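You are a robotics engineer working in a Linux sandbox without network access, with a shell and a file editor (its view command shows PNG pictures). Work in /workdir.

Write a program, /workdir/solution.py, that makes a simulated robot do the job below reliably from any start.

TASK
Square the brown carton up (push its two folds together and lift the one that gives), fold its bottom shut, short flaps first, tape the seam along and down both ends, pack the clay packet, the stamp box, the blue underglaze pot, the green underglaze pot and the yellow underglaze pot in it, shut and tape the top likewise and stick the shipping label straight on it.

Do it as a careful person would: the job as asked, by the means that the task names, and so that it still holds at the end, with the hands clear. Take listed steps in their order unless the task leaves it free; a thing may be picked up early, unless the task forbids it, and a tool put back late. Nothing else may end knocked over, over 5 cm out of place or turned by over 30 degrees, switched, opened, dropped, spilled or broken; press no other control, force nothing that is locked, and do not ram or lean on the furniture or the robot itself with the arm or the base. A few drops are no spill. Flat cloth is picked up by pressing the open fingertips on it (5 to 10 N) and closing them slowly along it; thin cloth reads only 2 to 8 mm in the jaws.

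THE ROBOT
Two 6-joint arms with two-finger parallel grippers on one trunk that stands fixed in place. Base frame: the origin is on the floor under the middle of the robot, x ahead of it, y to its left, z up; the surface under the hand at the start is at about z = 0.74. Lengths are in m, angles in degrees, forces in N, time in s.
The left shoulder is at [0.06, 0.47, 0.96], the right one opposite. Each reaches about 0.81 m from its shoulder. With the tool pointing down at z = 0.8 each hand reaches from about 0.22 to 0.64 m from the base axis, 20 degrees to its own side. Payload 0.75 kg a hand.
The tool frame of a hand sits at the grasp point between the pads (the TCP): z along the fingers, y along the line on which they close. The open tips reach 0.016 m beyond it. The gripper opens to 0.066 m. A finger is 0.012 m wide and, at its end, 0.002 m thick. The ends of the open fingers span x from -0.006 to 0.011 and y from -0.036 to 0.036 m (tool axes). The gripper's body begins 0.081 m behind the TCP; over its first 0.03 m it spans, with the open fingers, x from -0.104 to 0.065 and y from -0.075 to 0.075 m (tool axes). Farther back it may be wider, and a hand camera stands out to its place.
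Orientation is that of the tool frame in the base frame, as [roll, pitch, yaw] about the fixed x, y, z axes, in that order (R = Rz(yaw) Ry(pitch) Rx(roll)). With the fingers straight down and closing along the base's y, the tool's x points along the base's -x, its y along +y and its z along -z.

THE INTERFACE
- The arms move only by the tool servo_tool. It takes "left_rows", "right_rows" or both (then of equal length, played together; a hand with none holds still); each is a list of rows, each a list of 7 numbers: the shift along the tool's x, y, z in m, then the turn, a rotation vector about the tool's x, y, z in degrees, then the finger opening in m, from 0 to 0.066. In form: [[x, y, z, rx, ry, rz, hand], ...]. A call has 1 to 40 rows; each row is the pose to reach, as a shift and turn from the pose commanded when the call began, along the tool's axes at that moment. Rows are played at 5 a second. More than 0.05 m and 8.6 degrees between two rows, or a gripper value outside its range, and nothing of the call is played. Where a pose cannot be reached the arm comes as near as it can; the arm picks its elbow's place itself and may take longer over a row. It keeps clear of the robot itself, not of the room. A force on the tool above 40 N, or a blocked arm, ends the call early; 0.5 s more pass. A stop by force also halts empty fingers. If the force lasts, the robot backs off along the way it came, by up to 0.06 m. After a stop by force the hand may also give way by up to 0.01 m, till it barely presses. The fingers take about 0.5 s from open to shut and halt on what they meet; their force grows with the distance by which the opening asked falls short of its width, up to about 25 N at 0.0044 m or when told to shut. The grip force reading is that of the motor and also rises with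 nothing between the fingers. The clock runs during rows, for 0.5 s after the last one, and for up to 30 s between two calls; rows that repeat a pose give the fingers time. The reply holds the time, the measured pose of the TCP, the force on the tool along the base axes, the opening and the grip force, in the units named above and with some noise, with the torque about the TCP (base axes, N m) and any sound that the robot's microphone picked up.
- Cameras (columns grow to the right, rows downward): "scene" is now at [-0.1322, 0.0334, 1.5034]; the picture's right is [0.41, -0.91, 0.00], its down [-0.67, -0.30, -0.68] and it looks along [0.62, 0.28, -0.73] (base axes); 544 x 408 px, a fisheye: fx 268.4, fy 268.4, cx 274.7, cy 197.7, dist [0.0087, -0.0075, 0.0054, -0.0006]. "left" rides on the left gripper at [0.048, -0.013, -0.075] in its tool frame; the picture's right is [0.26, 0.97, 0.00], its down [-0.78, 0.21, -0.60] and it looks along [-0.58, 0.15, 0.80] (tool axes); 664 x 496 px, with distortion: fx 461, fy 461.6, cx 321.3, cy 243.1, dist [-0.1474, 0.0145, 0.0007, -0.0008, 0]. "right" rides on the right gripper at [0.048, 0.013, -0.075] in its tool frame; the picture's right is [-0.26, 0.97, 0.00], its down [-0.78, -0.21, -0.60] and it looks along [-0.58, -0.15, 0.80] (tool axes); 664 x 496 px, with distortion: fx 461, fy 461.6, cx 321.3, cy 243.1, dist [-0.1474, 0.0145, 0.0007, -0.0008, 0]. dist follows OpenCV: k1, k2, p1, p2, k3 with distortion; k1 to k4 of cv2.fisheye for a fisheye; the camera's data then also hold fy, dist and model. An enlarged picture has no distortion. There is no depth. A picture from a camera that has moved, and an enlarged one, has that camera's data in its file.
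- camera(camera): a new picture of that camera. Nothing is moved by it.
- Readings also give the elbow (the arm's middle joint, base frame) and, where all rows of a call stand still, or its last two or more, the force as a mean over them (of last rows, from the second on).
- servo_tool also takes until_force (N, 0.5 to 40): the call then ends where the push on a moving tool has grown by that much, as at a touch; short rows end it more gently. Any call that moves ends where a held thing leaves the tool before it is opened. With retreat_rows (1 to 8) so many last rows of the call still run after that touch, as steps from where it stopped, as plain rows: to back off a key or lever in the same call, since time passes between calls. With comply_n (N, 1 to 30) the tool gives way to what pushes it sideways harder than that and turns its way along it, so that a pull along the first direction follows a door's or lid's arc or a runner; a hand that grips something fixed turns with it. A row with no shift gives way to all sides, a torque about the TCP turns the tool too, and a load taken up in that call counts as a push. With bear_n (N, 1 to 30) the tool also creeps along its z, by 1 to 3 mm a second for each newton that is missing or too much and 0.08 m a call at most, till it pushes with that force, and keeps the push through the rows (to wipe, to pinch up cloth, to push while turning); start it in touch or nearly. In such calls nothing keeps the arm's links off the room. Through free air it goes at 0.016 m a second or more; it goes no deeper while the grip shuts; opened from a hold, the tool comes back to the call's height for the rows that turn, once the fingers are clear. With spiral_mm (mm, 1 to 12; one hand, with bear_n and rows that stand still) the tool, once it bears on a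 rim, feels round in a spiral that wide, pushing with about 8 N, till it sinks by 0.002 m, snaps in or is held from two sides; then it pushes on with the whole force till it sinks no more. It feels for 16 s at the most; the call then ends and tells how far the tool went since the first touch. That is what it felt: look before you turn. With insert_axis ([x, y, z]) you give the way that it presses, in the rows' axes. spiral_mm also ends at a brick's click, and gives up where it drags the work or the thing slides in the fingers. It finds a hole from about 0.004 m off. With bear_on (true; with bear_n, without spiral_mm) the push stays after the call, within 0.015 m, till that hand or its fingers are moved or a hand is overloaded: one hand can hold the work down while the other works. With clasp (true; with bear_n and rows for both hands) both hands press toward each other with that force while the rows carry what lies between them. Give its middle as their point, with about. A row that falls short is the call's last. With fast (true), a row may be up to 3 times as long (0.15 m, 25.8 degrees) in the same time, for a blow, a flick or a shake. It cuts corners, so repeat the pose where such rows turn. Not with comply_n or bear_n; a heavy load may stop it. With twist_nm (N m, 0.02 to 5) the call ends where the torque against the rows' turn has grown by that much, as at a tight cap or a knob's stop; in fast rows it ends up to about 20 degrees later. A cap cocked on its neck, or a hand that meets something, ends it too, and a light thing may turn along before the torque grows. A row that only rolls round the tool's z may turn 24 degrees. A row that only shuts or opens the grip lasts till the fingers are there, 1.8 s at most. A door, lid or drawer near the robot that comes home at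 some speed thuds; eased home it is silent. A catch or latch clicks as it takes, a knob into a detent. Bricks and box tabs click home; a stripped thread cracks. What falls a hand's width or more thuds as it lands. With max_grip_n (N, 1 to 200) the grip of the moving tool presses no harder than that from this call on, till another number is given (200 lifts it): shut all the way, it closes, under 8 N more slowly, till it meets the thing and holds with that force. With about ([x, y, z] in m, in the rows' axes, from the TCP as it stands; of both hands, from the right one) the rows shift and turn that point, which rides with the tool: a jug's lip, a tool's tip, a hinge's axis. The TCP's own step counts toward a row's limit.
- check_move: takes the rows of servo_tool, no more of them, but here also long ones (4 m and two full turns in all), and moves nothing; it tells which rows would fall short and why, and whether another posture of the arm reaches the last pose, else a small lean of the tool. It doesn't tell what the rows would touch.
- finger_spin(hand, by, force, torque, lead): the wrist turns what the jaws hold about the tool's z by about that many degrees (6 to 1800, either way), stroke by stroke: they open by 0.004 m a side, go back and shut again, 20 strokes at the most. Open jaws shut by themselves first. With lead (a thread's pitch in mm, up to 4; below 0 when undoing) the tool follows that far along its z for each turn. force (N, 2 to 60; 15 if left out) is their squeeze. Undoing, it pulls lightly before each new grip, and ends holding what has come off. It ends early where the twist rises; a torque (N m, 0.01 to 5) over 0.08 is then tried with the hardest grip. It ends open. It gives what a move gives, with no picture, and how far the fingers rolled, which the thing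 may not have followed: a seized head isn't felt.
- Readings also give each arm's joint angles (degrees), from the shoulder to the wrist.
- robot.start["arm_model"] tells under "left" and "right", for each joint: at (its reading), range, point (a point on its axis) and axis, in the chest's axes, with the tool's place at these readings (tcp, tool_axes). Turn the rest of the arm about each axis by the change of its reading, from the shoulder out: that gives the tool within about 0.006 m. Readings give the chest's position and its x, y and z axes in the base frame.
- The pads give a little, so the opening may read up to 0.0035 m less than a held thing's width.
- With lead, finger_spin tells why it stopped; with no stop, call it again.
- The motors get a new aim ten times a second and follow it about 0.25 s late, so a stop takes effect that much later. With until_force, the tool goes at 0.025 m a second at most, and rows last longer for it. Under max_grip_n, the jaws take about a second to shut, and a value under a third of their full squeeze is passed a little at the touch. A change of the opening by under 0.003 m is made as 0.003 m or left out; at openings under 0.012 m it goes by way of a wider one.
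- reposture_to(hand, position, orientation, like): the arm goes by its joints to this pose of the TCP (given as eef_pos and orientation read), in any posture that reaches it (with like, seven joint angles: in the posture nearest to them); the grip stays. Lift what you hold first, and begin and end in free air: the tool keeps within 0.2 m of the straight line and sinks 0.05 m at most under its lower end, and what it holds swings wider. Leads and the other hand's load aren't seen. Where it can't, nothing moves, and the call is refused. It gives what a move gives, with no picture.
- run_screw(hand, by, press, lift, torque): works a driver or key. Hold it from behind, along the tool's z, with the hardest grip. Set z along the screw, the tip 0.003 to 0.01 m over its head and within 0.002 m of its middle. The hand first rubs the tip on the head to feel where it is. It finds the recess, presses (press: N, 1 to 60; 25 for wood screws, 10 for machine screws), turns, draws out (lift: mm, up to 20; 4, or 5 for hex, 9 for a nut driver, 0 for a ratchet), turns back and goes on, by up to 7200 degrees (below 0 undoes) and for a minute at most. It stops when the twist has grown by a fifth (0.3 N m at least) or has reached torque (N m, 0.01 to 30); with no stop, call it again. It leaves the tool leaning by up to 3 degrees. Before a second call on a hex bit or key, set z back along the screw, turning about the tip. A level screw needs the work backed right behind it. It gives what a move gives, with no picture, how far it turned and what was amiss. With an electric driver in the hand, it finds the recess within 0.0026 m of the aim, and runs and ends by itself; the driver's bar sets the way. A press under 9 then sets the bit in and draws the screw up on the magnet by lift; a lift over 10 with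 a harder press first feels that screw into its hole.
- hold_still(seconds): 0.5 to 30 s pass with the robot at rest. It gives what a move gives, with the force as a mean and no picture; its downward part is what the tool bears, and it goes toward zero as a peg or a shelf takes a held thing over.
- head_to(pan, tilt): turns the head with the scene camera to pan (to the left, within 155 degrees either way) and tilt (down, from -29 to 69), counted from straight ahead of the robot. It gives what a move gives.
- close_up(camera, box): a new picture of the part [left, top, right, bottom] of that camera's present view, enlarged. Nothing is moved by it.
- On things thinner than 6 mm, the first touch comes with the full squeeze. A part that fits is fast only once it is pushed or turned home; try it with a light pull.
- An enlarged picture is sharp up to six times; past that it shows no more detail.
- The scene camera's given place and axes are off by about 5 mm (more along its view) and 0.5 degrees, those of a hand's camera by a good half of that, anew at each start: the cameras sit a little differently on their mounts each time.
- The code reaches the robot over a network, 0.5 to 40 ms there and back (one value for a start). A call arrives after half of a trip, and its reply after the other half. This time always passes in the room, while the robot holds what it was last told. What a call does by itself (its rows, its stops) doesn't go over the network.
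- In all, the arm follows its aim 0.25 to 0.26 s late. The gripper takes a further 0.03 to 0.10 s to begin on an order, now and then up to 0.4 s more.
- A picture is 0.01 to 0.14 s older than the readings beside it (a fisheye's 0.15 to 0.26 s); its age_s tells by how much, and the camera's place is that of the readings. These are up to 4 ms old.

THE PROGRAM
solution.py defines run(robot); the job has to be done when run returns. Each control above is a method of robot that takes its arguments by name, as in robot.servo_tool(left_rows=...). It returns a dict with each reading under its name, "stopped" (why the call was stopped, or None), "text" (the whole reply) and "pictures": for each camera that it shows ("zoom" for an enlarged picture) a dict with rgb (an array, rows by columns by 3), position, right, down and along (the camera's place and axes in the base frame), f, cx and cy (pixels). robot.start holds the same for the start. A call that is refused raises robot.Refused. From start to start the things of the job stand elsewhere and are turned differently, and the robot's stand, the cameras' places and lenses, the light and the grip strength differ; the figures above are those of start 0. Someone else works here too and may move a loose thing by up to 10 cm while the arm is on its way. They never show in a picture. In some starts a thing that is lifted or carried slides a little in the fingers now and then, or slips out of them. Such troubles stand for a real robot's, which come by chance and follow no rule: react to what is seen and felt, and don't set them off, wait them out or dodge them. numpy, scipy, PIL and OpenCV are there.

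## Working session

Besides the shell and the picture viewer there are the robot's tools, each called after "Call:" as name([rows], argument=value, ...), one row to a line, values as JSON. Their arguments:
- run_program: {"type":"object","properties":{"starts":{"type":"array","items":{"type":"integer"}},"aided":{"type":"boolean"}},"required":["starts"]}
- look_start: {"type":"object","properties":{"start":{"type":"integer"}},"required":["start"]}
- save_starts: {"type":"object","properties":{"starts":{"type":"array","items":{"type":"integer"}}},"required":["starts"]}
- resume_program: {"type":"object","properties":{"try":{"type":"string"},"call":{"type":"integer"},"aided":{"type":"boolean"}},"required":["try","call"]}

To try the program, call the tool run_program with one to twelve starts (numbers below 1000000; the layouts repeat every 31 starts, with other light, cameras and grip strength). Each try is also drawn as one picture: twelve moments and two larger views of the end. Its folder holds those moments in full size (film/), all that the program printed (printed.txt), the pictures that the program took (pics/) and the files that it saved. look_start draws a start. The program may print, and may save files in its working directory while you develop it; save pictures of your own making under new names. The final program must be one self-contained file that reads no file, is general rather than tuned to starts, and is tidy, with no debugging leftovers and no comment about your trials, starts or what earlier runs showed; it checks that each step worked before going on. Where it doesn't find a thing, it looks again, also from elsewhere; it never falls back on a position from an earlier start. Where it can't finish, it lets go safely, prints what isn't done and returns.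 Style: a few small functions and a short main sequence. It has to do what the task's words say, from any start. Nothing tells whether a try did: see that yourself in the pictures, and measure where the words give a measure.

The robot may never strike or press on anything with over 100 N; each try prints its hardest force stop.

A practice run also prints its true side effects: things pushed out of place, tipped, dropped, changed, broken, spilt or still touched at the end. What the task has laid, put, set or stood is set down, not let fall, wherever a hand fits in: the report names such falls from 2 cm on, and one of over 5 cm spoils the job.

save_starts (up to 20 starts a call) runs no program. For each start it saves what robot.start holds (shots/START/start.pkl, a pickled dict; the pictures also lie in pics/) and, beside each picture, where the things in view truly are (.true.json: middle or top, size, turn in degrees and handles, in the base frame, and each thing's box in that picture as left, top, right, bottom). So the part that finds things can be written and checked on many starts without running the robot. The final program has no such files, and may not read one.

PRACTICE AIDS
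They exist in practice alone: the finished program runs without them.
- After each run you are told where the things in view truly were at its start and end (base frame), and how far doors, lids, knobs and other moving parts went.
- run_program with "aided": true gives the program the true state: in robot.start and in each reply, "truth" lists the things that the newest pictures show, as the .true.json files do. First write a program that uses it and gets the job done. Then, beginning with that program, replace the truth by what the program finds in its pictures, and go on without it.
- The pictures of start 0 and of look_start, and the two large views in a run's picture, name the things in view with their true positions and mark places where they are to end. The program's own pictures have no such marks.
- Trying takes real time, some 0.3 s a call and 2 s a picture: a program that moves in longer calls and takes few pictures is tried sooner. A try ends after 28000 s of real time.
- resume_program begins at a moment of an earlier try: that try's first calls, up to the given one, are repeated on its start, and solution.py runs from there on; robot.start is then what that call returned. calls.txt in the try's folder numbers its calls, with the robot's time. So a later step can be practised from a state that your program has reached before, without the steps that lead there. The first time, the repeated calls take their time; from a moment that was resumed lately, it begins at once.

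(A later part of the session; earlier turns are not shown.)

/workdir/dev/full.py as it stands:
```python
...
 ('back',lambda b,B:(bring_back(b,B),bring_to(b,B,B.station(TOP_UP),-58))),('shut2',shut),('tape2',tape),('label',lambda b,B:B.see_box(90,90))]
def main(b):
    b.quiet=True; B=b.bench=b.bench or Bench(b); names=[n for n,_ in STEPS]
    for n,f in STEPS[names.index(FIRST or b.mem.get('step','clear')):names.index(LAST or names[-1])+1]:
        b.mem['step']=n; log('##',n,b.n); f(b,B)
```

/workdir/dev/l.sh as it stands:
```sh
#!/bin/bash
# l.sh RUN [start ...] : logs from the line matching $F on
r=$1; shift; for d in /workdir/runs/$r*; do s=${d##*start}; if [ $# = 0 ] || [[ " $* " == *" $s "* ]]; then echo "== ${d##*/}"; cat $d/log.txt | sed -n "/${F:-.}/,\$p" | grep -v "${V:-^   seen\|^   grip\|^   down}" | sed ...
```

View /workdir/tmp/m1.png

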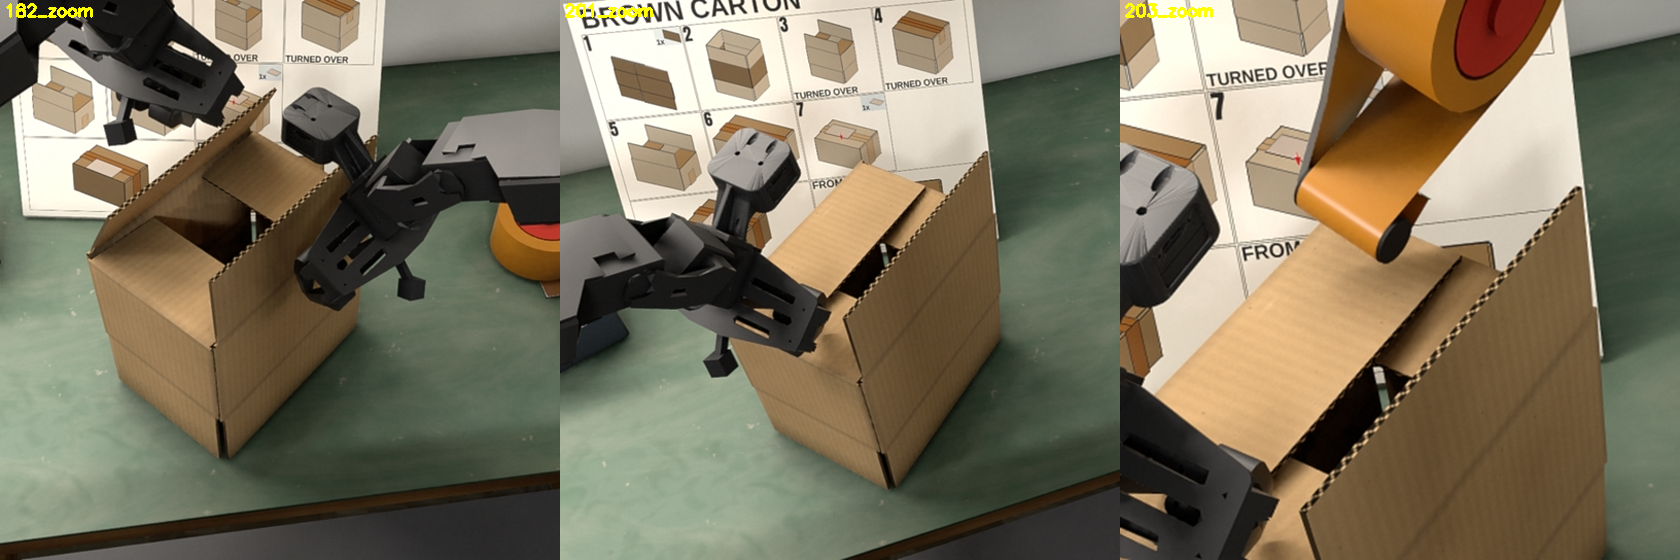

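Call:
resume_program(try="084_start7", call=140, aided=true)

```text
start 7: the program ran to its end; ended at 385 s after 63 calls; force stops 0; side effects: carton back bottom is still touched; carton front bottom is still touched; tape gun is still touched; picture: runs/085_start7/film.png
truly, at the start (base frame, m): brown carton middle [0.389, -0.075, 0.742], turned -76.0 degrees; clay packet middle [0.453, 0.282, 0.759], turned 64.0 degrees; brown carton inside top [0.341, -0.086, 0.818], turned -76.0 degrees; stamp box middle [0.468, 0.152, 0.756], turned 127.0 degrees; blue underglaze pot middle [0.366, 0.25, 0.763], turned 90.0 degrees; green underglaze pot middle [0.338, 0.158, 0.763], turned 139.0 degrees; yellow underglaze pot middle [0.325, 0.318, 0.763], turned -26.0 degrees; shipping label middle [0.59, 0.271, 0.815], turned -68.0 degrees; brown carton left bottom flap middle [0.294, -0.061, 0.748], turned to 0.0 degrees (shut 90.0, open 0.0); brown carton left wall middle [0.381, -0.04, 0.748], turned to 2.0 degrees (shut 90.0, open 0.0); brown carton front bottom flap middle [0.298, -0.097, 0.742], turned to 0.0 degrees (shut 90.0, open 0.0); brown carton left top flap middle [0.468, -0.019, 0.748], turned to 0.0 degrees (shut 90.0, open 0.0); brown carton back wall middle [0.424, -0.22, 0.751], turned to 178.0 degrees (shut 90.0, open 0.0); brown carton back bottom flap middle [0.333, -0.242, 0.751], turned to 0.0 degrees (shut 90.0, open 0.0); brown carton front top flap middle [0.48, -0.053, 0.742], turned to 0.0 degrees (shut 90.0, open 0.0); brown carton back top flap middle [0.515, -0.198, 0.751], turned to 0.0 degrees (shut 90.0, open 0.0)
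truly, at the end (base frame, m): brown carton middle [0.347, -0.149, 0.871], turned -40.0 degrees; clay packet middle [0.272, 0.449, 0.759], turned 88.0 degrees; brown carton inside top [0.396, -0.091, 0.921], turned -40.0 degrees; stamp box middle [0.375, 0.449, 0.756], turned 88.0 degrees; blue underglaze pot middle [0.332, 0.538, 0.763], turned 90.0 degrees; green underglaze pot middle [0.394, 0.539, 0.763], turned 139.0 degrees; yellow underglaze pot middle [0.273, 0.539, 0.763], turned -26.0 degrees; shipping label middle [0.59, 0.271, 0.815], turned -68.0 degrees; brown carton left bottom flap middle [0.341, -0.046, 0.919], turned to 95.9 degrees (shut 90.0, open 0.0); brown carton left wall middle [0.314, -0.02, 0.871], turned to 87.6 degrees (shut 90.0, open 0.0); brown carton back bottom flap middle [0.426, -0.065, 0.928], turned to 88.2 degrees (shut 90.0, open 0.0); brown carton front bottom flap middle [0.372, -0.12, 0.927], turned to 90.5 degrees (shut 90.0, open 0.0); red tape gun middle [0.584, -0.247, 0.973], turned 134.0 degrees; brown carton back wall middle [0.451, -0.036, 0.871], turned to 92.4 degrees (shut 90.0, open 0.0); brown carton right bottom flap middle [0.456, -0.139, 0.919], turned to 96.3 degrees (shut 90.0, open 0.0); brown carton left top flap middle [0.314, -0.02, 0.781], turned to -0.0 degrees (shut 90.0, open 0.0)
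truly, parts that move: brown carton left bottom flap turns from 90 (shut) to 0 (open) degrees: 0 at the start, -1 to 155.3 on the way, 95.9 at the end; brown carton left wall turns from 90 (shut) to 0 (open) degrees: 2 at the start, 2 to 92.2 on the way, 87.6 at the end; brown carton front bottom flap turns from 90 (shut) to 0 (open) degrees: 0 at the start, -33.5 to 90.5 on the way, 90.5 at the end; brown carton left top flap turns from 90 (shut) to 0 (open) degrees: 0 at the start, 0 to 0 on the way, -0 at the end; brown carton back wall turns from 90 (shut) to 0 (open) degrees: 178 at the start, 87.8 to 178 on the way, 92.4 at the end; brown carton back bottom flap turns from 90 (shut) to 0 (open) degrees: 0 at the start, -29.7 to 90.5 on the way, 88.2 at the end; brown carton front top flap turns from 90 (shut) to 0 (open) degrees: 0 at the start, -2.3 to 1.2 on the way, 0.8 at the end; brown carton back top flap turns from 90 (shut) to 0 (open) degrees: 0 at the start, 0 to 3.2 on the way, 1.2 at the end
```

```bash
cd /workdir; V='^   seen\|^   score' dev/l.sh 085;  ls runs/085_start7/pics | grep zoom.png | tr '\n' ' '
```

```text
== 085_start7
141 box 392,-91,927 136 skew -2 err -1,0 1,-1 -14,98,-13,94 fb=-15 rb=96
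 l:111,-3,-56 r:-112,4,-56 L5,120,41 e2,2,-2 R-3,-118,40 e-2,1,-2 bb=-11 bt=1 fb=-15 lb=94 lw=88 rb=96
 l:111,-4,-55 r:-112,4,-55 L7,95,51 e0,1,-2 R-4,-95,52 e-1,1,-1 bb=-10 bt=1 fb=-14 lb=94 lw=88 rb=96
 l:110,-8,-56 r:-113,3,-56 L5,91,30 e3,2,6 R-4,-94,52 e-1,2,-1 bb=-7 bt=1 fb=-13 lb=94 lw=87 rb=96
 l:106,-9,-55 r:-117,17,-55 L7,83,28 e-2,-1,3 R-6,-71,54 e-1,1,-2 bb=2 bt=1 fb=9 lb=94 lw=87 rb=96
 l:106,-8,-56 r:-117,18,-56 L7,84,28 e-1,-1,3 R-6,-51,44 e-4,-1,-4 bb=2 bt=1 fb=33 lb=94 lw=87 rb=96
 l:106,-6,-56 r:-117,19,-56 L7,86,28 e0,0,3 R-5,-33,28 e-3,1,-2 bb=2 bt=2 fb=62 lb=94 lw=88 rb=96
 l:106,-5,-56 r:-117,20,-56 L5,90,27 e4,3,3 R-5,-27,10 e-2,3,6 fb=90 ft=-2 lb=94 lw=88 rb=96
 l:105,-4,-56 r:-117,21,-56 L7,98,48 e2,3,-3 R-5,-27,10 e-2,4,6 bb=-4 fb=90 ft=-2 lb=94 lw=88 rb=96
 l:105,-4,-56 r:-117,21,-56 L9,76,50 e2,5,-4 R-5,-27,10 e-2,3,6 bb=13 fb=90 ft=-2 lb=94 lw=88 rb=96
 l:105,-4,-56 r:-117,21,-56 L8,62,45 e11,12,2 R-5,-27,10 e-2,3,5 bb=29 fb=90 ft=-2 lb=94 lw=88 rb=96
 l:106,-5,-56 r:-117,21,-56 L4,63,34 e25,18,7 R-5,-27,10 e-2,3,5 bb=38 fb=90 ft=-2 lb=94 lw=88 rb=96
 l:106,-5,-56 r:-117,21,-56 L2,59,10 e27,18,6 R-5,-27,10 e-2,3,5 bb=87 fb=90 ft=-2 lb=94 lw=88 rb=96
170 box 403,-91,927 140 skew -1 err 1,-2 0,2 52,90,90,84 bb=52 fb=90 ft=-2 lb=94 rb=96
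held l:114,-4,-56 L77,5,9 e5,3,5 R6,-156,104 e-1,2,0 bb=88 bt=1 fb=90 lb=96 lw=88 rb=96
## tape 175
   gun 398,-441,769 1 0,0,0 -11
   gun grip R p431,-446,766 e-1,1,-1 r0,0,0 f-2,1,3 w25 |
189 box 400,-91,927 139 skew -3 err 1,1 -1,0 92,94,91,92 bb=88 fb=90 lb=96 rb=96
straighten 50 50
-70,0,50 100 0,0,0 true -67,1,37 be 102 read -73,5,49 w 217 l:112,-8,-60
-155,0,50 115 0,0,0 true -149,4,36 be 110 read -158,8,45 w 217 l:112,-8,-60
-150,0,-42 125 0,0,0 true -139,4,-50 be 127 read -151,8,-45 w 217 l:112,-8,-60
   ! 196 tape>roll_tape>anchor>go heard: rip
-126,0,-42 125 6,0,0 true -125,8,-68 be 123 read -123,11,-49 w 227 l:112,-8,-60
-126,0,-18 125 6,0,0 true -125,9,-45 be 122 read -120,11,-23 w 230 l:112,-8,-60
-150,0,-42 125 0,0,0 true -147,15,-57 be 125 read -153,11,-45 w 220 l:112,-8,-60
-126,0,-42 125 8,0,0 true -125,17,-70 be 122 read -122,12,-48 w 230 l:112,-8,-60
-126,0,-18 125 8,0,0 true -125,16,-50 be 122 read -119,11,-25 w 232 l:112,-8,-60
-150,0,-42 125 0,0,0 true -150,24,-61 be 123 read -154,10,-44 w 222 l:112,-8,-60
-126,0,-42 125 10,0,0 true -124,23,-73 be 122 read -119,13,-48 w 238 l:112,-8,-60
-126,0,-18 125 10,0,0 true -124,22,-52 be 121 read -116,13,-24 w 240 l:112,-8,-60
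FAILURE the tape does not take [('main', 1647), ('tape', 1325), ('roll_tape', 1283), ('anchor', 1260)]
175_zoom.png 176_zoom.png 206_zoom.png 213_zoom.png 217_zoom.png 227_zoom.png 229_zoom.png 
```

```bash
cd /workdir; wc -l dev/p?_*.py dev/full.py dev/dbg.py; cat dev/p0_base.py
```

```text
  346 dev/p0_base.py
  417 dev/p1_sight.py
  158 dev/p2_flat.py
   92 dev/p2_moves.py
  123 dev/p3_flaps.py
  190 dev/p4_tape.py
  185 dev/p5_items.py
    7 dev/full.py
  130 dev/dbg.py
 1648 total
from collections import namedtuple
from functools import partial
from itertools import chain, product

import cv2
import numpy as np
from scipy.optimize import least_squares
from scipy.spatial.transform import Rotation

TABLE = 0.74
X, Y, Z = np.eye(3)
ZERO = np.zeros(3)


class Failure(Exception):
    """A step did not work."""


# ---------------------------------------------------------------- geometry

def vec(*values):
    return np.array(values, float)


def norm(v):
    return float(np.linalg.norm(v))


def unit(v):
    return np.asarray(v, float) / norm(v)


def cos(degrees):
    return np.cos(np.radians(degrees))


def sin(degrees):
    return np.sin(np.radians(degrees))


def wrap(degrees, period=360):
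    return (degrees + period / 2) % period - period / 2


def heading(degrees):
    return X * cos(degrees) + Y * sin(degrees)


def azimuth(v):
    return float(np.degrees(np.arctan2(v[1], v[0])))


def level(p, z=0.0):
    return vec(p[0], p[1], z)


def turned(rotvec):
    return Rotation.from_rotvec(rotvec, degrees=True).as_matrix()


def rot(axis, degrees):
    return turned(unit(axis) * degrees)


def rotvec(R):
    return Rotation.from_matrix(R).as_rotvec(degrees=True)


def frame(z, y=None, x=None):
    """Tool axes with the fingers along z, and y or x as near as can be to the one given."""
    z = unit(z)
    y = unit(np.cross(z, x) if y is None else y - np.dot(y, z) * z)
    return np.column_stack([np.cross(y, z), y, z])


def sloped(direction, degrees):
    """A level direction, tipped down."""
    return direction * cos(degrees) - Z * sin(degrees)


DOWN = frame(-Z, Y)


# ---------------------------------------------------------------- arms

UPPER_ARM, FOREARM, HAND, BEND = 0.3058, 0.3, 0.1997, 11.27
TIP, OPEN, REACH = 0.016, 0.066, 0.58
JOINT_RANGE = np.array([[-172, 172], [-100, 68], [5, 175], [-172, 172], [-102, 124], [-172, 172]])
STIFFNESS = vec(75, 230, 160, 100, 170, 12)
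FRICTION = vec(0.25, 0.5, 0.38, 0.14, 0.12, 0.38)
SAG = vec(0, 0.4, 0.1, 0, 0, 0)

# A waypoint: place, axes, opening, and the force that the hand is to exert. None keeps what was.
Way = namedtuple('Way', 'p R grip push', defaults=(None,) * 4)


class Arm:
    """The readings, the aim and the kinematics of one arm."""

    def __init__(self, side, reply):
        self.side, self.sign = side, 1 if side == 'left' else -1
        self.shoulder = vec(0.06, 0.47 * self.sign, 0.96)
        self.hold(0, ZERO, ZERO)
        self.read(reply)
        self.aim_here(min(self.width, OPEN))

    def read(self, reply):
        key = self.side + '_'
        if key + 'eef_pos' in reply:
            self.p = np.array(reply[key + 'eef_pos'])
            self.R = Rotation.from_euler('xyz', reply[key + 'orientation'], degrees=True).as_matrix()
            self.force = np.array(reply[key + 'contact_force'])
            self.width = reply[key + 'width']
            self.q = np.array(reply[key + 'joint angles'])[[0, 1, 3, 4, 5, 6]]

    def hold(self, weight, middle, lever):
        """The weight in the hand, its middle and the point that pushes (tool axes)."""
        self.weight, self.middle, self.lever = weight, middle, lever

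    def aim_here(self, grip):
        self.goal = Way(self.p, self.R, grip, ZERO)
        self.command = (self.p, self.R)
        self.goal_q, self.slack = self.q, np.zeros(6)

    def chain(self, q):
        """The tool's place and axes, the joints' axes and a point on each."""
        base = rot(Z, -self.sign * q[0])
        elbow = self.shoulder + base @ rot(Y, q[1] + BEND) @ Z * UPPER_ARM
        fore = base @ rot(Y, q[1] + q[2])
        wrist = elbow + fore @ Z * FOREARM
        roll = fore @ rot(Z, -self.sign * q[3])
        R = roll @ rot(Y, q[4]) @ rot(Z, -self.sign * q[5])
        axes = [-self.sign * Z, base @ Y, base @ Y, -self.sign * fore @ Z, roll @ Y, -self.sign * R @ Z]
        return wrist + R @ Z * HAND, R, np.array(axes), np.array([self.shoulder] * 2 + [elbow] + [wrist] * 3)

    def solve(self, p, R, near=None):
        """Joint angles for a pose (those nearest to near, else with the wrist bent down), or None."""
        w = p - R @ Z * HAND - self.shoulder
        d = norm(w)
        if not 0.1 < d < UPPER_ARM + FOREARM - 0.003:
            return None
        lean = np.degrees(np.arctan2(norm(w[:2]), w[2]))
        upper = lean - np.degrees(np.arccos((UPPER_ARM ** 2 + d * d - FOREARM ** 2) / (2 * UPPER_ARM * d))) - BEND
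        fore = lean + np.degrees(np.arccos((FOREARM ** 2 + d * d - UPPER_ARM ** 2) / (2 * FOREARM * d)))
        M = (rot(Z, azimuth(w)) @ rot(Y, fore)).T @ R
        found = []
        for s in (1, -1):
            q = vec(-self.sign * azimuth(w), upper, fore - upper, -self.sign * azimuth(s * M[:, 2]),
                    s * np.degrees(np.arccos(np.clip(M[2, 2], -1, 1))), -self.sign * azimuth(s * M[2] * (-1, 1, 1)))
            if np.all((q > JOINT_RANGE[:, 0]) & (q < JOINT_RANGE[:, 1])):
                found.append(q)
        if near is not None:
            found.sort(key=lambda q: norm(q - near))
        return found[0] if found else None

    def compensate(self, way):
        """The pose to command so that the soft joints come to rest at way and exert its push."""
        q = self.solve(way.p, way.R, self.goal_q)
        if q is None:
            return way.p, way.R
        self.slack = np.clip(self.slack + (q - self.goal_q) * 4, -FRICTION, FRICTION)
        self.goal_q = q
        _, _, axes, points = self.chain(q)
        torque = sum(np.sum(axes * np.cross(way.p + way.R @ at - points, force), axis=1)
                     for at, force in ((self.lever, way.push), (self.middle, Z * self.weight)))
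        return self.chain(q + self.slack - SAG + np.degrees(torque / STIFFNESS))[:2]

    def trim(self, gain=0.8):
        """Take what the free arm misses its goal by as an offset of the command."""
        p, R = self.command
        self.command = (p + gain * (self.p - self.goal.p), turned(gain * rotvec(self.R @ self.goal.R.T)) @ R)

    def tip(self):
        return self.p + self.R @ Z * TIP

    def reaches(self, way):
        """Whether the arm gets there at ease, with its wrist bent down."""
        if not 0.2 < norm(way.p - way.R @ Z * HAND - self.shoulder) < 0.594:
            return False
        q = self.solve(way.p, way.R)
        return q is not None and q[1] < 66.5 and 15 < q[4] < 118 and abs(q[5]) < 150

    def touch(self, point, R, grip=None, push=None):
        """The waypoint with the fingertips at point; the hand leans from R as far as its reach needs."""
        axis = np.cross(R @ Z, point - self.shoulder)
        for lean in range(45):
            leant = rot(axis, lean) @ R
            wrist = point - leant @ Z * (HAND + TIP) - self.shoulder
            if norm(wrist) < REACH + min(0, 0.15 * (wrist[2] + 0.03)):
                break
        return Way(point - leant @ Z * TIP, leant, grip, push)


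def between(a, b, t):
    return Way(a.p + (b.p - a.p) * t, turned(rotvec(b.R @ a.R.T) * t) @ a.R, b.grip, a.push + (b.push - a.push) * t)


def at_tip(point, R, grip=None, push=None, across=0.0):
    """The waypoint that puts the fingertips (or the point across from their middle) at point."""
    return Way(point - R @ vec(0, across, TIP), R, grip, push)


class Robot:
    """Both arms and the cameras."""

    def __init__(self, api):
        self.api = api
        self.left, self.right = Arm('left', api.start), Arm('right', api.start)
        self.arms = (self.left, self.right)
        self.scene, self.correction, self.heard = None, None, []

    def call(self, name, **arguments):
        reply = getattr(self.api, name)(**arguments)
        for arm in self.arms:
            arm.read(reply)
        self.heard += [sound for line in reply['text'].splitlines() if line.startswith('heard:') for sound in line[6:].replace(',', ' ').split()]
        return reply

    def move(self, paths, speed=0.08, turn=30, **options):
        """Play {arm: waypoints} together, waypoint by waypoint. False if the arms were stopped."""
        paths = {arm: [path] if isinstance(path, Way) else list(path) for arm, path in paths.items()}
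        steps, last = [], {arm: arm.goal for arm in paths}
        for i in range(max(map(len, paths.values()))):
            ends = {arm: Way(*(old if new is None else new for new, old in zip(path[min(i, len(path) - 1)], last[arm])))
                    for arm, path in paths.items()}
            seconds = max(max(norm(ends[a].p - last[a].p) / speed, norm(rotvec(ends[a].R @ last[a].R.T)) / turn,
                              norm(ends[a].push - last[a].push) / 15) for a in paths)
            count = max(1, int(np.ceil(seconds * 5 - 1e-6)))
            steps += [{a: between(last[a], ends[a], (k + 1) / count) for a in paths} for k in range(count)]
            last = ends
        while steps:
            part, steps = steps[:34], steps[34:]
            stopped = self.play(part, options)
            if stopped and ('held thing' not in stopped or any(arm.weight for arm in paths)):
                return False
            if stopped:
                steps = part[np.argmin([sum(norm(step[arm].p - arm.p) for arm in paths) for step in part]) + 1:] + steps
        return True

    def play(self, steps, options):
        tracks = {arm: [(*arm.compensate(step[arm]), step[arm].grip) for step in steps] for arm in steps[0]}
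        gap = max(max(norm(t[0][0] - a.command[0]) / 0.045, norm(rotvec(t[0][1] @ a.command[1].T)) / 8)
                  for a, t in tracks.items())
        rows = {}
        for arm, track in tracks.items():
            p0, R0 = arm.command
            first = [(*between(Way(p0, R0, 0, ZERO), Way(*track[0][:2], 0, ZERO), k / np.ceil(gap))[:2], track[0][2])
                     for k in range(1, int(np.ceil(gap)))]
            rows[arm.side + '_rows'] = [[*map(float, R0.T @ (p - p0)), *map(float, rotvec(R0.T @ R)), float(grip)]
                                        for p, R, grip in first + track]
        reply = self.call('servo_tool', **rows, **options)
        for arm, track in tracks.items():
            arm.goal, arm.command = steps[-1][arm], track[-1][:2]
            if reply['stopped']:
                arm.aim_here(arm.goal.grip)
        return reply['stopped']

    def fly(self, paths, speed=0.17, turn=36):
        """A move through free air."""
        if not self.move(paths, speed, turn):
            raise Failure('an arm met something on its way')
        for arm in paths:
            arm.trim()

    def swing(self, goals, speed=0.17):
        """Go to {arm: waypoint} by the joints."""
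        ends = {arm: arm.solve(way.p, way.R) for arm, way in goals.items()}
        if any(q is None for q in ends.values()):
            raise Failure('a pose is out of reach')
        poses = {arm: [arm.chain(arm.goal_q + (q - arm.goal_q) * t)[:2] for t in np.linspace(0, 1, 201)]
                 for arm, q in ends.items()}
        pace = np.max([[max(norm(b[0] - a[0]) / speed, norm(rotvec(b[1] @ a[1].T)) / 36) for a, b in zip(ps, ps[1:])]
                       for ps in poses.values()], axis=0).cumsum()
        marks = np.searchsorted(pace, np.linspace(0, pace[-1], int(pace[-1] * 5.5) + 2)[1:] - 1e-9) + 1
        self.fly({arm: [Way(*ps[k], goals[arm].grip, goals[arm].push) for k in marks] for arm, ps in poses.items()},
                 speed * 1.1, 39)

    def look(self, pan=-8, tilt=52):
        """Turn the head, and check its camera on the base plate."""
        self.call('head_to', pan=pan, tilt=tilt)
        picture = self.call('camera', camera='scene')['pictures']['scene']
        self.correction = calibration(picture)
        self.scene = corrected(picture, *self.correction)

    def picture(self, arm):
        return corrected(self.call('camera', camera=arm.side)['pictures'][arm.side], gains=self.correction[2])

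    def zoom(self, point, radius):
        """An enlarged picture from the head's camera of what lies within radius of point."""
        u, v = project(self.scene, point)[0]
        half = radius / norm(point - self.scene['position']) * self.scene['f']
        height, width = self.scene['rgb'].shape[:2]
        box = [max(0, u - half), max(0, v - half), min(width - 1, u + half), min(height - 1, v + half)]
        return corrected(self.call('close_up', camera='scene', box=[int(b) for b in box])['pictures']['zoom'], *self.correction)

    def rest(self, *arms):
        """Take these arms up and out of the way."""
        goals = {arm: Way(vec(0.3, 0.47 * arm.sign, 1.08), DOWN, OPEN, ZERO) for arm in arms}
        if all(norm(arm.goal.p - way.p) < 0.001 for arm, way in goals.items()):
            return
        low = [arm for arm in arms if arm.goal.p[2] < 1.0]
        if low:
            self.fly({arm: arm.touch(level(arm.tip(), min(1.02, arm.p[2] + 0.12)), arm.goal.R, None, ZERO) for arm in low})
        self.swing(goals)

    def find(self, name, finder, point, radius, free=()):
        """What finder makes of a picture round point; failing that, with the free arms away and the head turned."""
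        for attempt in range(3):
            if attempt:
                if free:
                    self.rest(*free)
                self.look(-8 + 12 * (-1) ** attempt, 52 + 2 * attempt)
            found = finder(self.zoom(point, radius + 0.05 * attempt))
            if found:
                return found
        raise Failure(f'the {name} is not to be seen')


# ---------------------------------------------------------------- cameras

def lens(picture):
    matrix = np.array([[picture['f'], 0, picture['cx']], [0, picture.get('fy', picture['f']), picture['cy']], [0, 0, 1]])
    axes = np.array([picture['right'], picture['down'], picture['along']], float)
    return matrix, np.array(picture.get('dist', np.zeros(5)), float), axes


def project(picture, points):
    matrix, dist, axes = lens(picture)
    q = (np.reshape(points, (-1, 3)) - picture['position']) @ axes.T
    flat = q[:, :2] / np.maximum(q[:, 2:], 1e-3)
    if picture.get('model') == 'fisheye':
        return cv2.fisheye.distortPoints(flat[:, None], matrix, dist)[:, 0]
    r2 = np.minimum(np.sum(flat ** 2, axis=1, keepdims=True), 2)
    return flat * (1 + dist[0] * r2 + dist[1] * r2 ** 2) * matrix.diagonal()[:2] + matrix[:2, 2]


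def rays(picture, pixels):
    matrix, dist, axes = lens(picture)
    undistort = cv2.fisheye.undistortPoints if picture.get('model') == 'fisheye' else cv2.undistortPoints
    flat = undistort(np.array(pixels, float).reshape(-1, 1, 2), matrix, dist)[:, 0]
    return flat @ axes[:2] + axes[2]


def on_level(picture, pixels, z):
    d = rays(picture, pixels)
    return picture['position'] + d * ((z - picture['position'][2]) / d[:, 2:])
```

```bash
cd /workdir; cat dev/p3_flaps.py dev/p4_tape.py dev/full.py
```

```text
# ---------------------------------------------------------------- the flaps

def hook(arm, hinge, way, angle, radius, R, opening, force, gap):
    """The jaws astride a flap that is bent toward way by angle, the hind fingertip gap behind its middle."""
    behind = Z * sin(angle) - way * cos(angle)
    ahead = R[:, 1] * np.sign(R[:, 1] @ way)
    tip = hinge + (Z * cos(angle) + way * sin(angle)) * radius + behind * gap
    return arm.touch(tip + ahead * opening / 2, R, opening, -behind * force)


def on_short_flaps(bot, box, angle, radius, slope, opening, force=0, gap=0.004):
    hinge = box.top - Z * 0.004 + box.s * 0.008
    return {arm: hook(arm, hinge + box.t * arm.sign * LENGTH / 2, -box.t * arm.sign, angle, radius,
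                      rot(box.t, -6) @ frame(sloped(-box.t * arm.sign, slope), x=-box.s), opening, force, gap)
            for arm in bot.arms}


def astride_long_flaps(bot, box, angle, radius, roll, opening, gap=0.0, force=0):
    return {arm: hook(arm, box.top + box.s * arm.sign * WIDTH / 2 + box.t * 0.05, box.s * arm.sign, angle, radius,
                      rot(np.cross(Z, box.s), roll * arm.sign) @ frame(sloped(-box.t * arm.sign, slope), x=box.t), opening, force, gap)
            for arm, slope in zip(bot.arms, (66, 80))}


def outside_long_flap(arm, box, angle, radius, force=0):
    """The left hand's shut fingers on the far flap; the right hand faces the near one, its fingers side by side."""
    along, behind = (Z * cos(a) - box.s * arm.sign * sin(a) for a in (angle, angle - 90))
    if arm.sign > 0:
        R, opening = rot(np.cross(Z, box.s), np.interp(angle, (-10, 40), (25, 0))) @ frame(sloped(-box.t, 63), x=box.t), 0
    else:
        R, opening = frame(sloped(box.s, 56), x=-Z), 0.06
    return arm.touch(box.top + (box.t * 0.01 + box.s * WIDTH / 2) * arm.sign + along * radius + behind * 0.006, R, opening, -behind * force)


def spread_long_flaps(bot, box, wide):
    """Pinch both long flaps and bend them outward; to spread them wide, press them on with the inner fingers."""
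    ways = partial(astride_long_flaps, bot, box)
    bot.swing(ways(0, 0.125, 0, 0.06, 0.03))
    bot.fly(ways(0, 0.042, 0, 0.06, 0.03), 0.1)
    bot.move(together([ways(0, 0.042, 0, opening, opening / 2) for opening in (0.04, 0.025, 0.012, 0, 0, 0)]
                      + [ways(angle, 0.042, angle, 0) for angle in (12, 24, 36, 36, 36)]), 0.06)
    bot.snap(); bot.st(box); log('  ', *bot.arms); bot.zoom(box.top, .25)
    if wide:
        bot.move(together([ways(*pose) for pose in ((36, 0.045, 30, 0.02, 0, 2), (40, 0.052, 15, 0.048, 0, 5), (60, 0.055, 0, 0.048, 0, 5),
                                                    (82, 0.055, 0, 0.048, 0, 6), (106, 0.052, 0, 0.048, 0, 6))]), 0.06)
        bot.call('hold_still', seconds=5)
        bot.snap(); bot.st(box); log('  ', *bot.arms); bot.zoom(box.top, .25)
        back = ((80, 0.055, 0, 0.05, 0.006, 3), (52, 0.056, 0, 0.05, 0.018), (30, 0.125, 0, 0.05, 0.018))
    else:
        back = ((18, 0.042, 18, 0), (16, 0.042, 16, 0.03, 0.015), (16, 0.042, 16, 0.06, 0.03), (12, 0.125, 12, 0.06, 0.03))
    bot.fly(together([ways(*pose) for pose in back]), 0.1)


def fold_short_flaps(bot, box):
    """Fold both short flaps far into the carton and hold them till they spring back no farther than level."""
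    bot.swing(on_short_flaps(bot, box, 0, 0.125, 75, 0.06, gap=0.032))
    bot.fly(on_short_flaps(bot, box, 0, 0.052, 75, 0.06, gap=0.032))
    bot.move(together([on_short_flaps(bot, box, *pose) for pose in
                       ((0, 0.054, 72, 0.046, 0, 0.018), (0, 0.054, 70, 0.046, 1), (30, 0.054, 64, 0.046, 2), (55, 0.054, 60, 0.046, 2),
                        (75, 0.052, 60, 0.044, 2), (92, 0.046, 64, 0.02, 3), (120, 0.04, 76, 0.014, 3), (145, 0.038, 86, 0.014, 4), (170, 0.038, 94, 0.014, 6))]), 0.06)
    bot.call('hold_still', seconds=8)
    bot.angles(); bot.zoom(box.top, .25)
    bot.move(together([on_short_flaps(bot, box, angle, radius, slope, 0.014, 0, 0.012) for angle, radius, slope in
                       ((140, 0.038, 86), (105, 0.035, 76), (40, 0.06, 72), (10, 0.125, 72))]))


def fold_long_flaps(bot, box):
    """Get under both long flaps from outside. The left hand backs the carton at the far flap's hinge while the near flap is shut."""
    left, right = bot.arms
    far, near = (partial(outside_long_flap, arm, box) for arm in bot.arms)
    start = box.flaps[::2].min() - 25
    outside = {left: far(min(start, -60), 0.104), right: near(min(start, -60), 0.104)}
    bot.swing({arm: way._replace(p=level(way.p, box.top[2] + 0.125)) for arm, way in outside.items()})
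    bot.fly(outside, 0.1)
    for L,R in [(far(start, 0.06),near(start, 0.06)),(far(-15, 0.056, 1),near(-15, 0.056, 1)),(far(-15, 0.026, 1),near(-15, 0.056, 1)),
                (far(-10, 0.026, 6),near(10, 0.056, 6)),(far(-10, 0.026, 5),near(35, 0.055, 5)),(far(-10, 0.026, 3),near(62, 0.052, 5)),(far(-10, 0.026, 0),near(92, 0.046, 11)),
                (far(-15, 0.054),Way()),(far(10, 0.054, 6),Way()),(far(40, 0.052, 5),Way()),(far(65, 0.05, 5),Way()),(far(92, 0.048, 8),Way())]:
        bot.move({left:L,right:R},0.06); bot.snap(); bot.st(box)
    bot.call('hold_still', seconds=6)
    bot.move({left: [far(75, 0.05), far(35, 0.055), far(0, 0.12)]})


def hold_long_flaps(bot, box):
    """The left hand comes down astride the seam and holds both flaps shut; the right one is then free."""
    left, right = bot.arms
    R = frame(sloped(-box.t, 56), x=box.t)
    ways = [hook(left, box.top + box.s * WIDTH / 2 + box.t * 0.08, -box.s, angle, radius, R, 0.048, force, gap)
            for angle, radius, force, gap in ((20, 0.11, 0, 0.01), (40, 0.056, 0, 0.01), (65, 0.052, 1, 0.004), (90, 0.051, 5, 0.004), (90, 0.051, 11, 0.004))]
    bot.fly({left: ways[0]})
    bot.fly({left: ways[1]}, 0.08)
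    bot.move({left: ways[2:]}, 0.05)
    bot.fly({right: [Way(push=ZERO), Way(right.goal.p + Z * 0.02), Way(right.goal.p - box.s * 0.12 + Z * 0.1)]})


def flare(bot, bench):
    """Take the open carton to where the left hand reaches into it, and bend its flaps out of the way."""
    box, goal = bench.see_box(0, 0), bench.packing_place()
    pinch_short_flaps(bot, bot.arms, box, 0)
    carry(bot, box, goal, 0)
    bend_short_flaps(bot, goal, 0, 85)
    bot.call('hold_still', seconds=5)
    bend_short_flaps(bot, goal, 85, 50)
    let_go_of_short_flaps(bot, bot.arms, goal, 50)
    bench.box = goal
    spread_long_flaps(bot, bench.see_box(0, -50), wide=True)


def bring_back(bot, bench):
    """Raise the short flaps again and take the full carton to the station."""
    box, goal = bench.see_box(-58, -50), bench.station(TOP_UP)
    pinch_short_flaps(bot, bot.arms, box, 50)
    bend_short_flaps(bot, box, 50, 0)
    carry(bot, box, goal, 0, 2)
    let_go_of_short_flaps(bot, bot.arms, goal, 0)
    bench.box = goal


def shut(bot, bench):
    """Fold the short flaps, then the long ones, which the left hand goes on holding."""
    fold_short_flaps(bot, bench.box)
    fold_long_flaps(bot, bench.see_box(bench.box.flaps[::2], 92))
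    hold_long_flaps(bot, bench.see_box((55, 90), 90, free=()))


# ---------------------------------------------------------------- the tape gun

# The gun's axes: x from the middle of the handle to the nose, z up as it lies on its side.
ROLLER, NOSE, GUN_MIDDLE = vec(0.235, -0.033, 0), vec(0.247, 0, -0.029), vec(0.11, 0.01, 0)
PIVOT = 36
GUN_GRIP = Way(vec(0.035, 0, -0.002), frame(sloped(X, 90 - PIVOT), x=X))


def with_gun(point, place, axes, grip=0, push=None, held=GUN_GRIP):
    """The waypoint that brings that point of the gun to place."""
    return Way(place + axes @ (held.p - point), axes @ held.R, grip, push)


def on_its_nose(handle, yaw, tilt, grip=0, push=None):
    """The gun tipped up from where it lies. Up to PIVOT it turns between the fingers of the upright hand."""
    way = with_gun(NOSE, handle + rot(Z, yaw) @ NOSE, rot(Z, yaw) @ rot(Y, tilt), grip, push)
    return way._replace(R=rot(Z, yaw) @ rot(Y, max(tilt, PIVOT)) @ GUN_GRIP.R)


def tipping_place(arm, gun):
    """Where, drawn back and turned as little as can be, the wrist can tip the gun up."""
    for change, back in sorted(product(range(-20, 21), np.arange(0, 0.17, 0.02)), key=lambda pair: abs(pair[0]) + 150 * pair[1]):
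        place = Place(gun.p - heading(gun.yaw) * back, gun.yaw + change)
        ways = [on_its_nose(gun.p, place.yaw, 0), on_its_nose(*place[:2], 0), on_its_nose(*place[:2], PIVOT), raised(place)]
        joints = [arm.solve(*way[:2]) for way in ways]
        if all(q is not None and q[2] > 32 and q[4] > 0 and abs(q[5]) < 170 and abs(q[5] - joints[0][5]) < 90 for q in joints):
            return place
    raise Failure('the tape gun is out of reach')


def raised(place):
    way = on_its_nose(*place[:2], 50)
    return way._replace(p=way.p + Z * 0.08 - heading(place.yaw) * 0.03, push=ZERO)


def gun_aloft(box):
    return with_gun(GUN_GRIP.p, vec(0.4, -0.4, 1.14), rot(Z, azimuth(box.t) + 90) @ rot(Y, 55))


def take_gun(bot, gun, place, box):
    right = bot.right
    way = on_its_nose(gun.p, place.yaw, 0, 0.05)
    bot.swing({right: right.touch(way.p + Z * 0.12, way.R, 0.05)})
    bot.fly({right: way._replace(p=way.p + Z * 0.04)})
    bot.fly({right: way}, 0.06)
    bot.move({right: [Way(grip=0)] * 7}, max_grip_n=12)
    log('   gun grip', right)
    bot.move({right: [on_its_nose(*place[:2], tilt, 0, Z * 2.5) for tilt in (1, 12, 24, PIVOT)]}, 0.06)
    bot.move({right: [Way()] * 4}, max_grip_n=200)
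    right.hold(4.5, *(GUN_GRIP.R.T @ (point - GUN_GRIP.p) for point in (GUN_MIDDLE, ROLLER)))
    bot.fly({right: raised(place)}, 0.1)
    bot.swing({right: gun_aloft(box)})


def put_gun_back(bot, gun, place, box):
    right = bot.right
    bot.fly({right: gun_aloft(box)})
    bot.swing({right: raised(place)})
    bot.move({right: on_its_nose(*place[:2], PIVOT, 0, -Z * 2)}, 0.06)
    right.hold(0, ZERO, ZERO)
    bot.move({right: [on_its_nose(*place[:2], tilt, 0, -Z * 2) for tilt in (PIVOT, PIVOT, PIVOT, 24, 12, 0, 0)]
              + [on_its_nose(gun.p, place.yaw, 0, 0, ZERO)]}, 0.06, max_grip_n=12)
    bot.move({right: [Way(grip=0.05)] * 3}, max_grip_n=200)
    bot.fly({right: right.touch(right.goal.p + Z * 0.12, right.goal.R)})


class Roller:
    """Steers the gun's roller in the carton's axes: along the seam, across it and up."""

    def __init__(self, bot, box):
        self.bot, self.arm, self.top = bot, bot.right, box.top
        self.axes = np.column_stack([box.t, box.s, Z])
        self.at, self.pitch, self.push, self.held = None, None, ZERO, GUN_GRIP

    def felt(self):
        return (self.arm.p + self.arm.R @ self.arm.lever - self.top) @ self.axes

    def way(self):
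        """The handle is raised by pitch from the way that the gun rolls, or as near to that as the arm reaches."""
        t, s, _ = self.axes.T
        for pitch in np.linspace(self.pitch, 80, 30):
            x = -t * cos(pitch) - Z * sin(pitch)
            way = with_gun(ROLLER, self.top + self.axes @ self.at, np.column_stack([x, np.cross(-s, x), -s]), 0, self.axes @ self.push, self.held)
            if norm(way.p - way.R @ Z * HAND - self.arm.shoulder) < 0.597:
                break
        return way

    def go(self, step=ZERO, pitch=None, push=None, speed=0.045):
        self.at = self.at + step
        self.pitch = self.pitch if pitch is None else pitch
        self.push = self.push if push is None else push
        if not self.bot.move({self.arm: self.way()}, speed):
            raise Failure('the tape gun is stuck')
        rep(self.bot, Box(self.top, *self.axes.T[:2]), mm(self.at) + ' ' + str(self.pitch) + ' ' + ii(self.push))

    def straighten(self):
        """Turn the hand by as much as the gun has turned in it."""
        off = true_roller(self.bot, Box(self.top, *self.axes.T[:2]))[1] - self.felt()[1]
        self.held = self.held._replace(R=rot(Y, -np.degrees(off / 0.2)) @ self.held.R)
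        self.arm.lever = self.held.R.T @ (ROLLER - self.held.p)
        log('straighten', round(off * 1000), round(self.felt()[1] * 1000))

    def bear(self, push):
        """Creep along push till the roller bears on the carton with that force."""
        way = unit(push)
        for _ in range(6):
            before = self.felt()
            self.go(way * ((before - self.at) @ way), push=push)
            if (self.felt() - before) @ way < 0.002:
                return
        raise Failure('the roller does not meet the carton')

    def anchor(self):
        """Press on the far wall and roll up it till the tape is heard to come off the roll."""
        for force in (6, 8, 10):
            self.go(vec(-0.15, 0, -0.042) - self.at, 125, ZERO, 0.1)
            self.go(X * 0.024, push=X * force)
            self.bot.heard.clear()
            self.go(Z * 0.024)
            if 'rip' in self.bot.heard:
                return
        raise Failure('the tape does not take')

    def find_edge(self, step):
        """Roll on till the roller drops round the edge."""
        way = unit(self.push)
        for _ in range(12):
            self.go(step)
            if (self.felt() - self.at) @ way > 0.008:
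                self.at = self.at + (self.felt() - self.at) * (1, 0, 1)
                return
        raise Failure('the roller does not come round the edge')


def roll_tape(bot, box):
    """Up the far end, along the seam and down the near end, the left hand keeping the carton shut and in place."""
    left, right = bot.arms
    roller = Roller(bot, box)
    roller.at, roller.pitch = vec(-0.07, 0, 0.05), 100
    bot.fly({right: roller.way()}, 0.12)
    bot.zoom(box.top - box.t * 0.07, 0.13)
    roller.straighten()
    roller.go()
    roller.go(vec(-0.085, 0, 0), 115, speed=0.12)
    roller.anchor()
    roller.go(Z * 0.015, 118)
    roller.go(push=X * 3.5)
    roller.find_edge(Z * 0.006)
    roller.go(X * 0.004, 110, vec(1, 0, -4))
    roller.bear(-Z * 5)
    bot.zoom(box.top - box.t * 0.07, 0.13)
    roller.straighten()
    roller.go(X * 0.1, 82, vec(1, 0, -5))
    slant = frame(sloped(rot(Z, -39) @ -box.t, 50), x=-X)
    bot.fly({left: [Way(push=ZERO), Way(left.goal.p + Z * 0.03 + box.t * 0.02), Way(left.goal.p + Z * 0.05 + box.t * 0.06 + box.s * 0.12),
                    left.touch(box.top + box.s * 0.16 + Z * 0.05, slant, 0)]})
    roller.bear(-Z * 5)
    bot.zoom(box.top, 0.15)
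    roller.straighten()
    roller.go(X * 0.045, 62, vec(1, 0, -4))
    roller.go(X * 0.025, 44, -Z * 3)
    spot = box.top - box.t * 0.02 + box.s * 0.02
    bot.fly({left: left.touch(spot + Z * 0.04, slant)})
    bot.move({left: left.touch(spot + Z * 0.003, slant, 0, -Z * 12)}, 0.04)
    roller.go(X * 0.01, 30)
    roller.bear(-Z * 3)
    bot.zoom(box.top, 0.2)
    roller.find_edge(X * 0.007)
    roller.go(Z * 0.004, 28, -X * 2)
    roller.bear(-X * 5)
    roller.go(-Z * 0.02)
    roller.go(-Z * 0.02)
    roller.go(pitch=45)
    roller.go(pitch=60)
    roller.go(X * 0.04, push=ZERO, speed=0.1)
    roller.go(Z * 0.11, 75, speed=0.12)
    bot.fly({left: [Way(push=ZERO), Way(left.goal.p + Z * 0.03), Way(left.goal.p + Z * 0.1 + Y * 0.15)]})


def tape(bot, bench):
    gun = bench.see_gun()
    place = tipping_place(bot.right, gun)
    log('   gun', mm(gun.p), round(gun.yaw), mm(place.p - gun.p), round(place.yaw - gun.yaw))
    take_gun(bot, gun, place, bench.box)
    bench.see_box(90, 90, free=())
    box = bench.box._replace(top=bench.box.top + Z * BOARD)
    roll_tape(bot, box)
    put_gun_back(bot, gun, place, box)
STEPS=[('clear',clear_the_table),('open',open_carton),('stand',stand_up),('bring',lambda b,B:bring_to(b,B,B.station(BOTTOM_UP),0)),
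 ('spread',lambda b,B:(spread_long_flaps(b,B.box,False),bring_to(b,B,B.station(BOTTOM_UP),-15))),('shut',shut),('tape',tape),('flip',turn_over),('flare',flare),('pack',pack_all),
 ('back',lambda b,B:(bring_back(b,B),bring_to(b,B,B.station(TOP_UP),-58))),('shut2',shut),('tape2',tape),('label',lambda b,B:B.see_box(90,90))]
def main(b):
    b.quiet=True; B=b.bench=b.bench or Bench(b); names=[n for n,_ in STEPS]
    for n,f in STEPS[names.index(FIRST or b.mem.get('step','clear')):names.index(LAST or names[-1])+1]:
        b.mem['step']=n; log('##',n,b.n); f(b,B)
```

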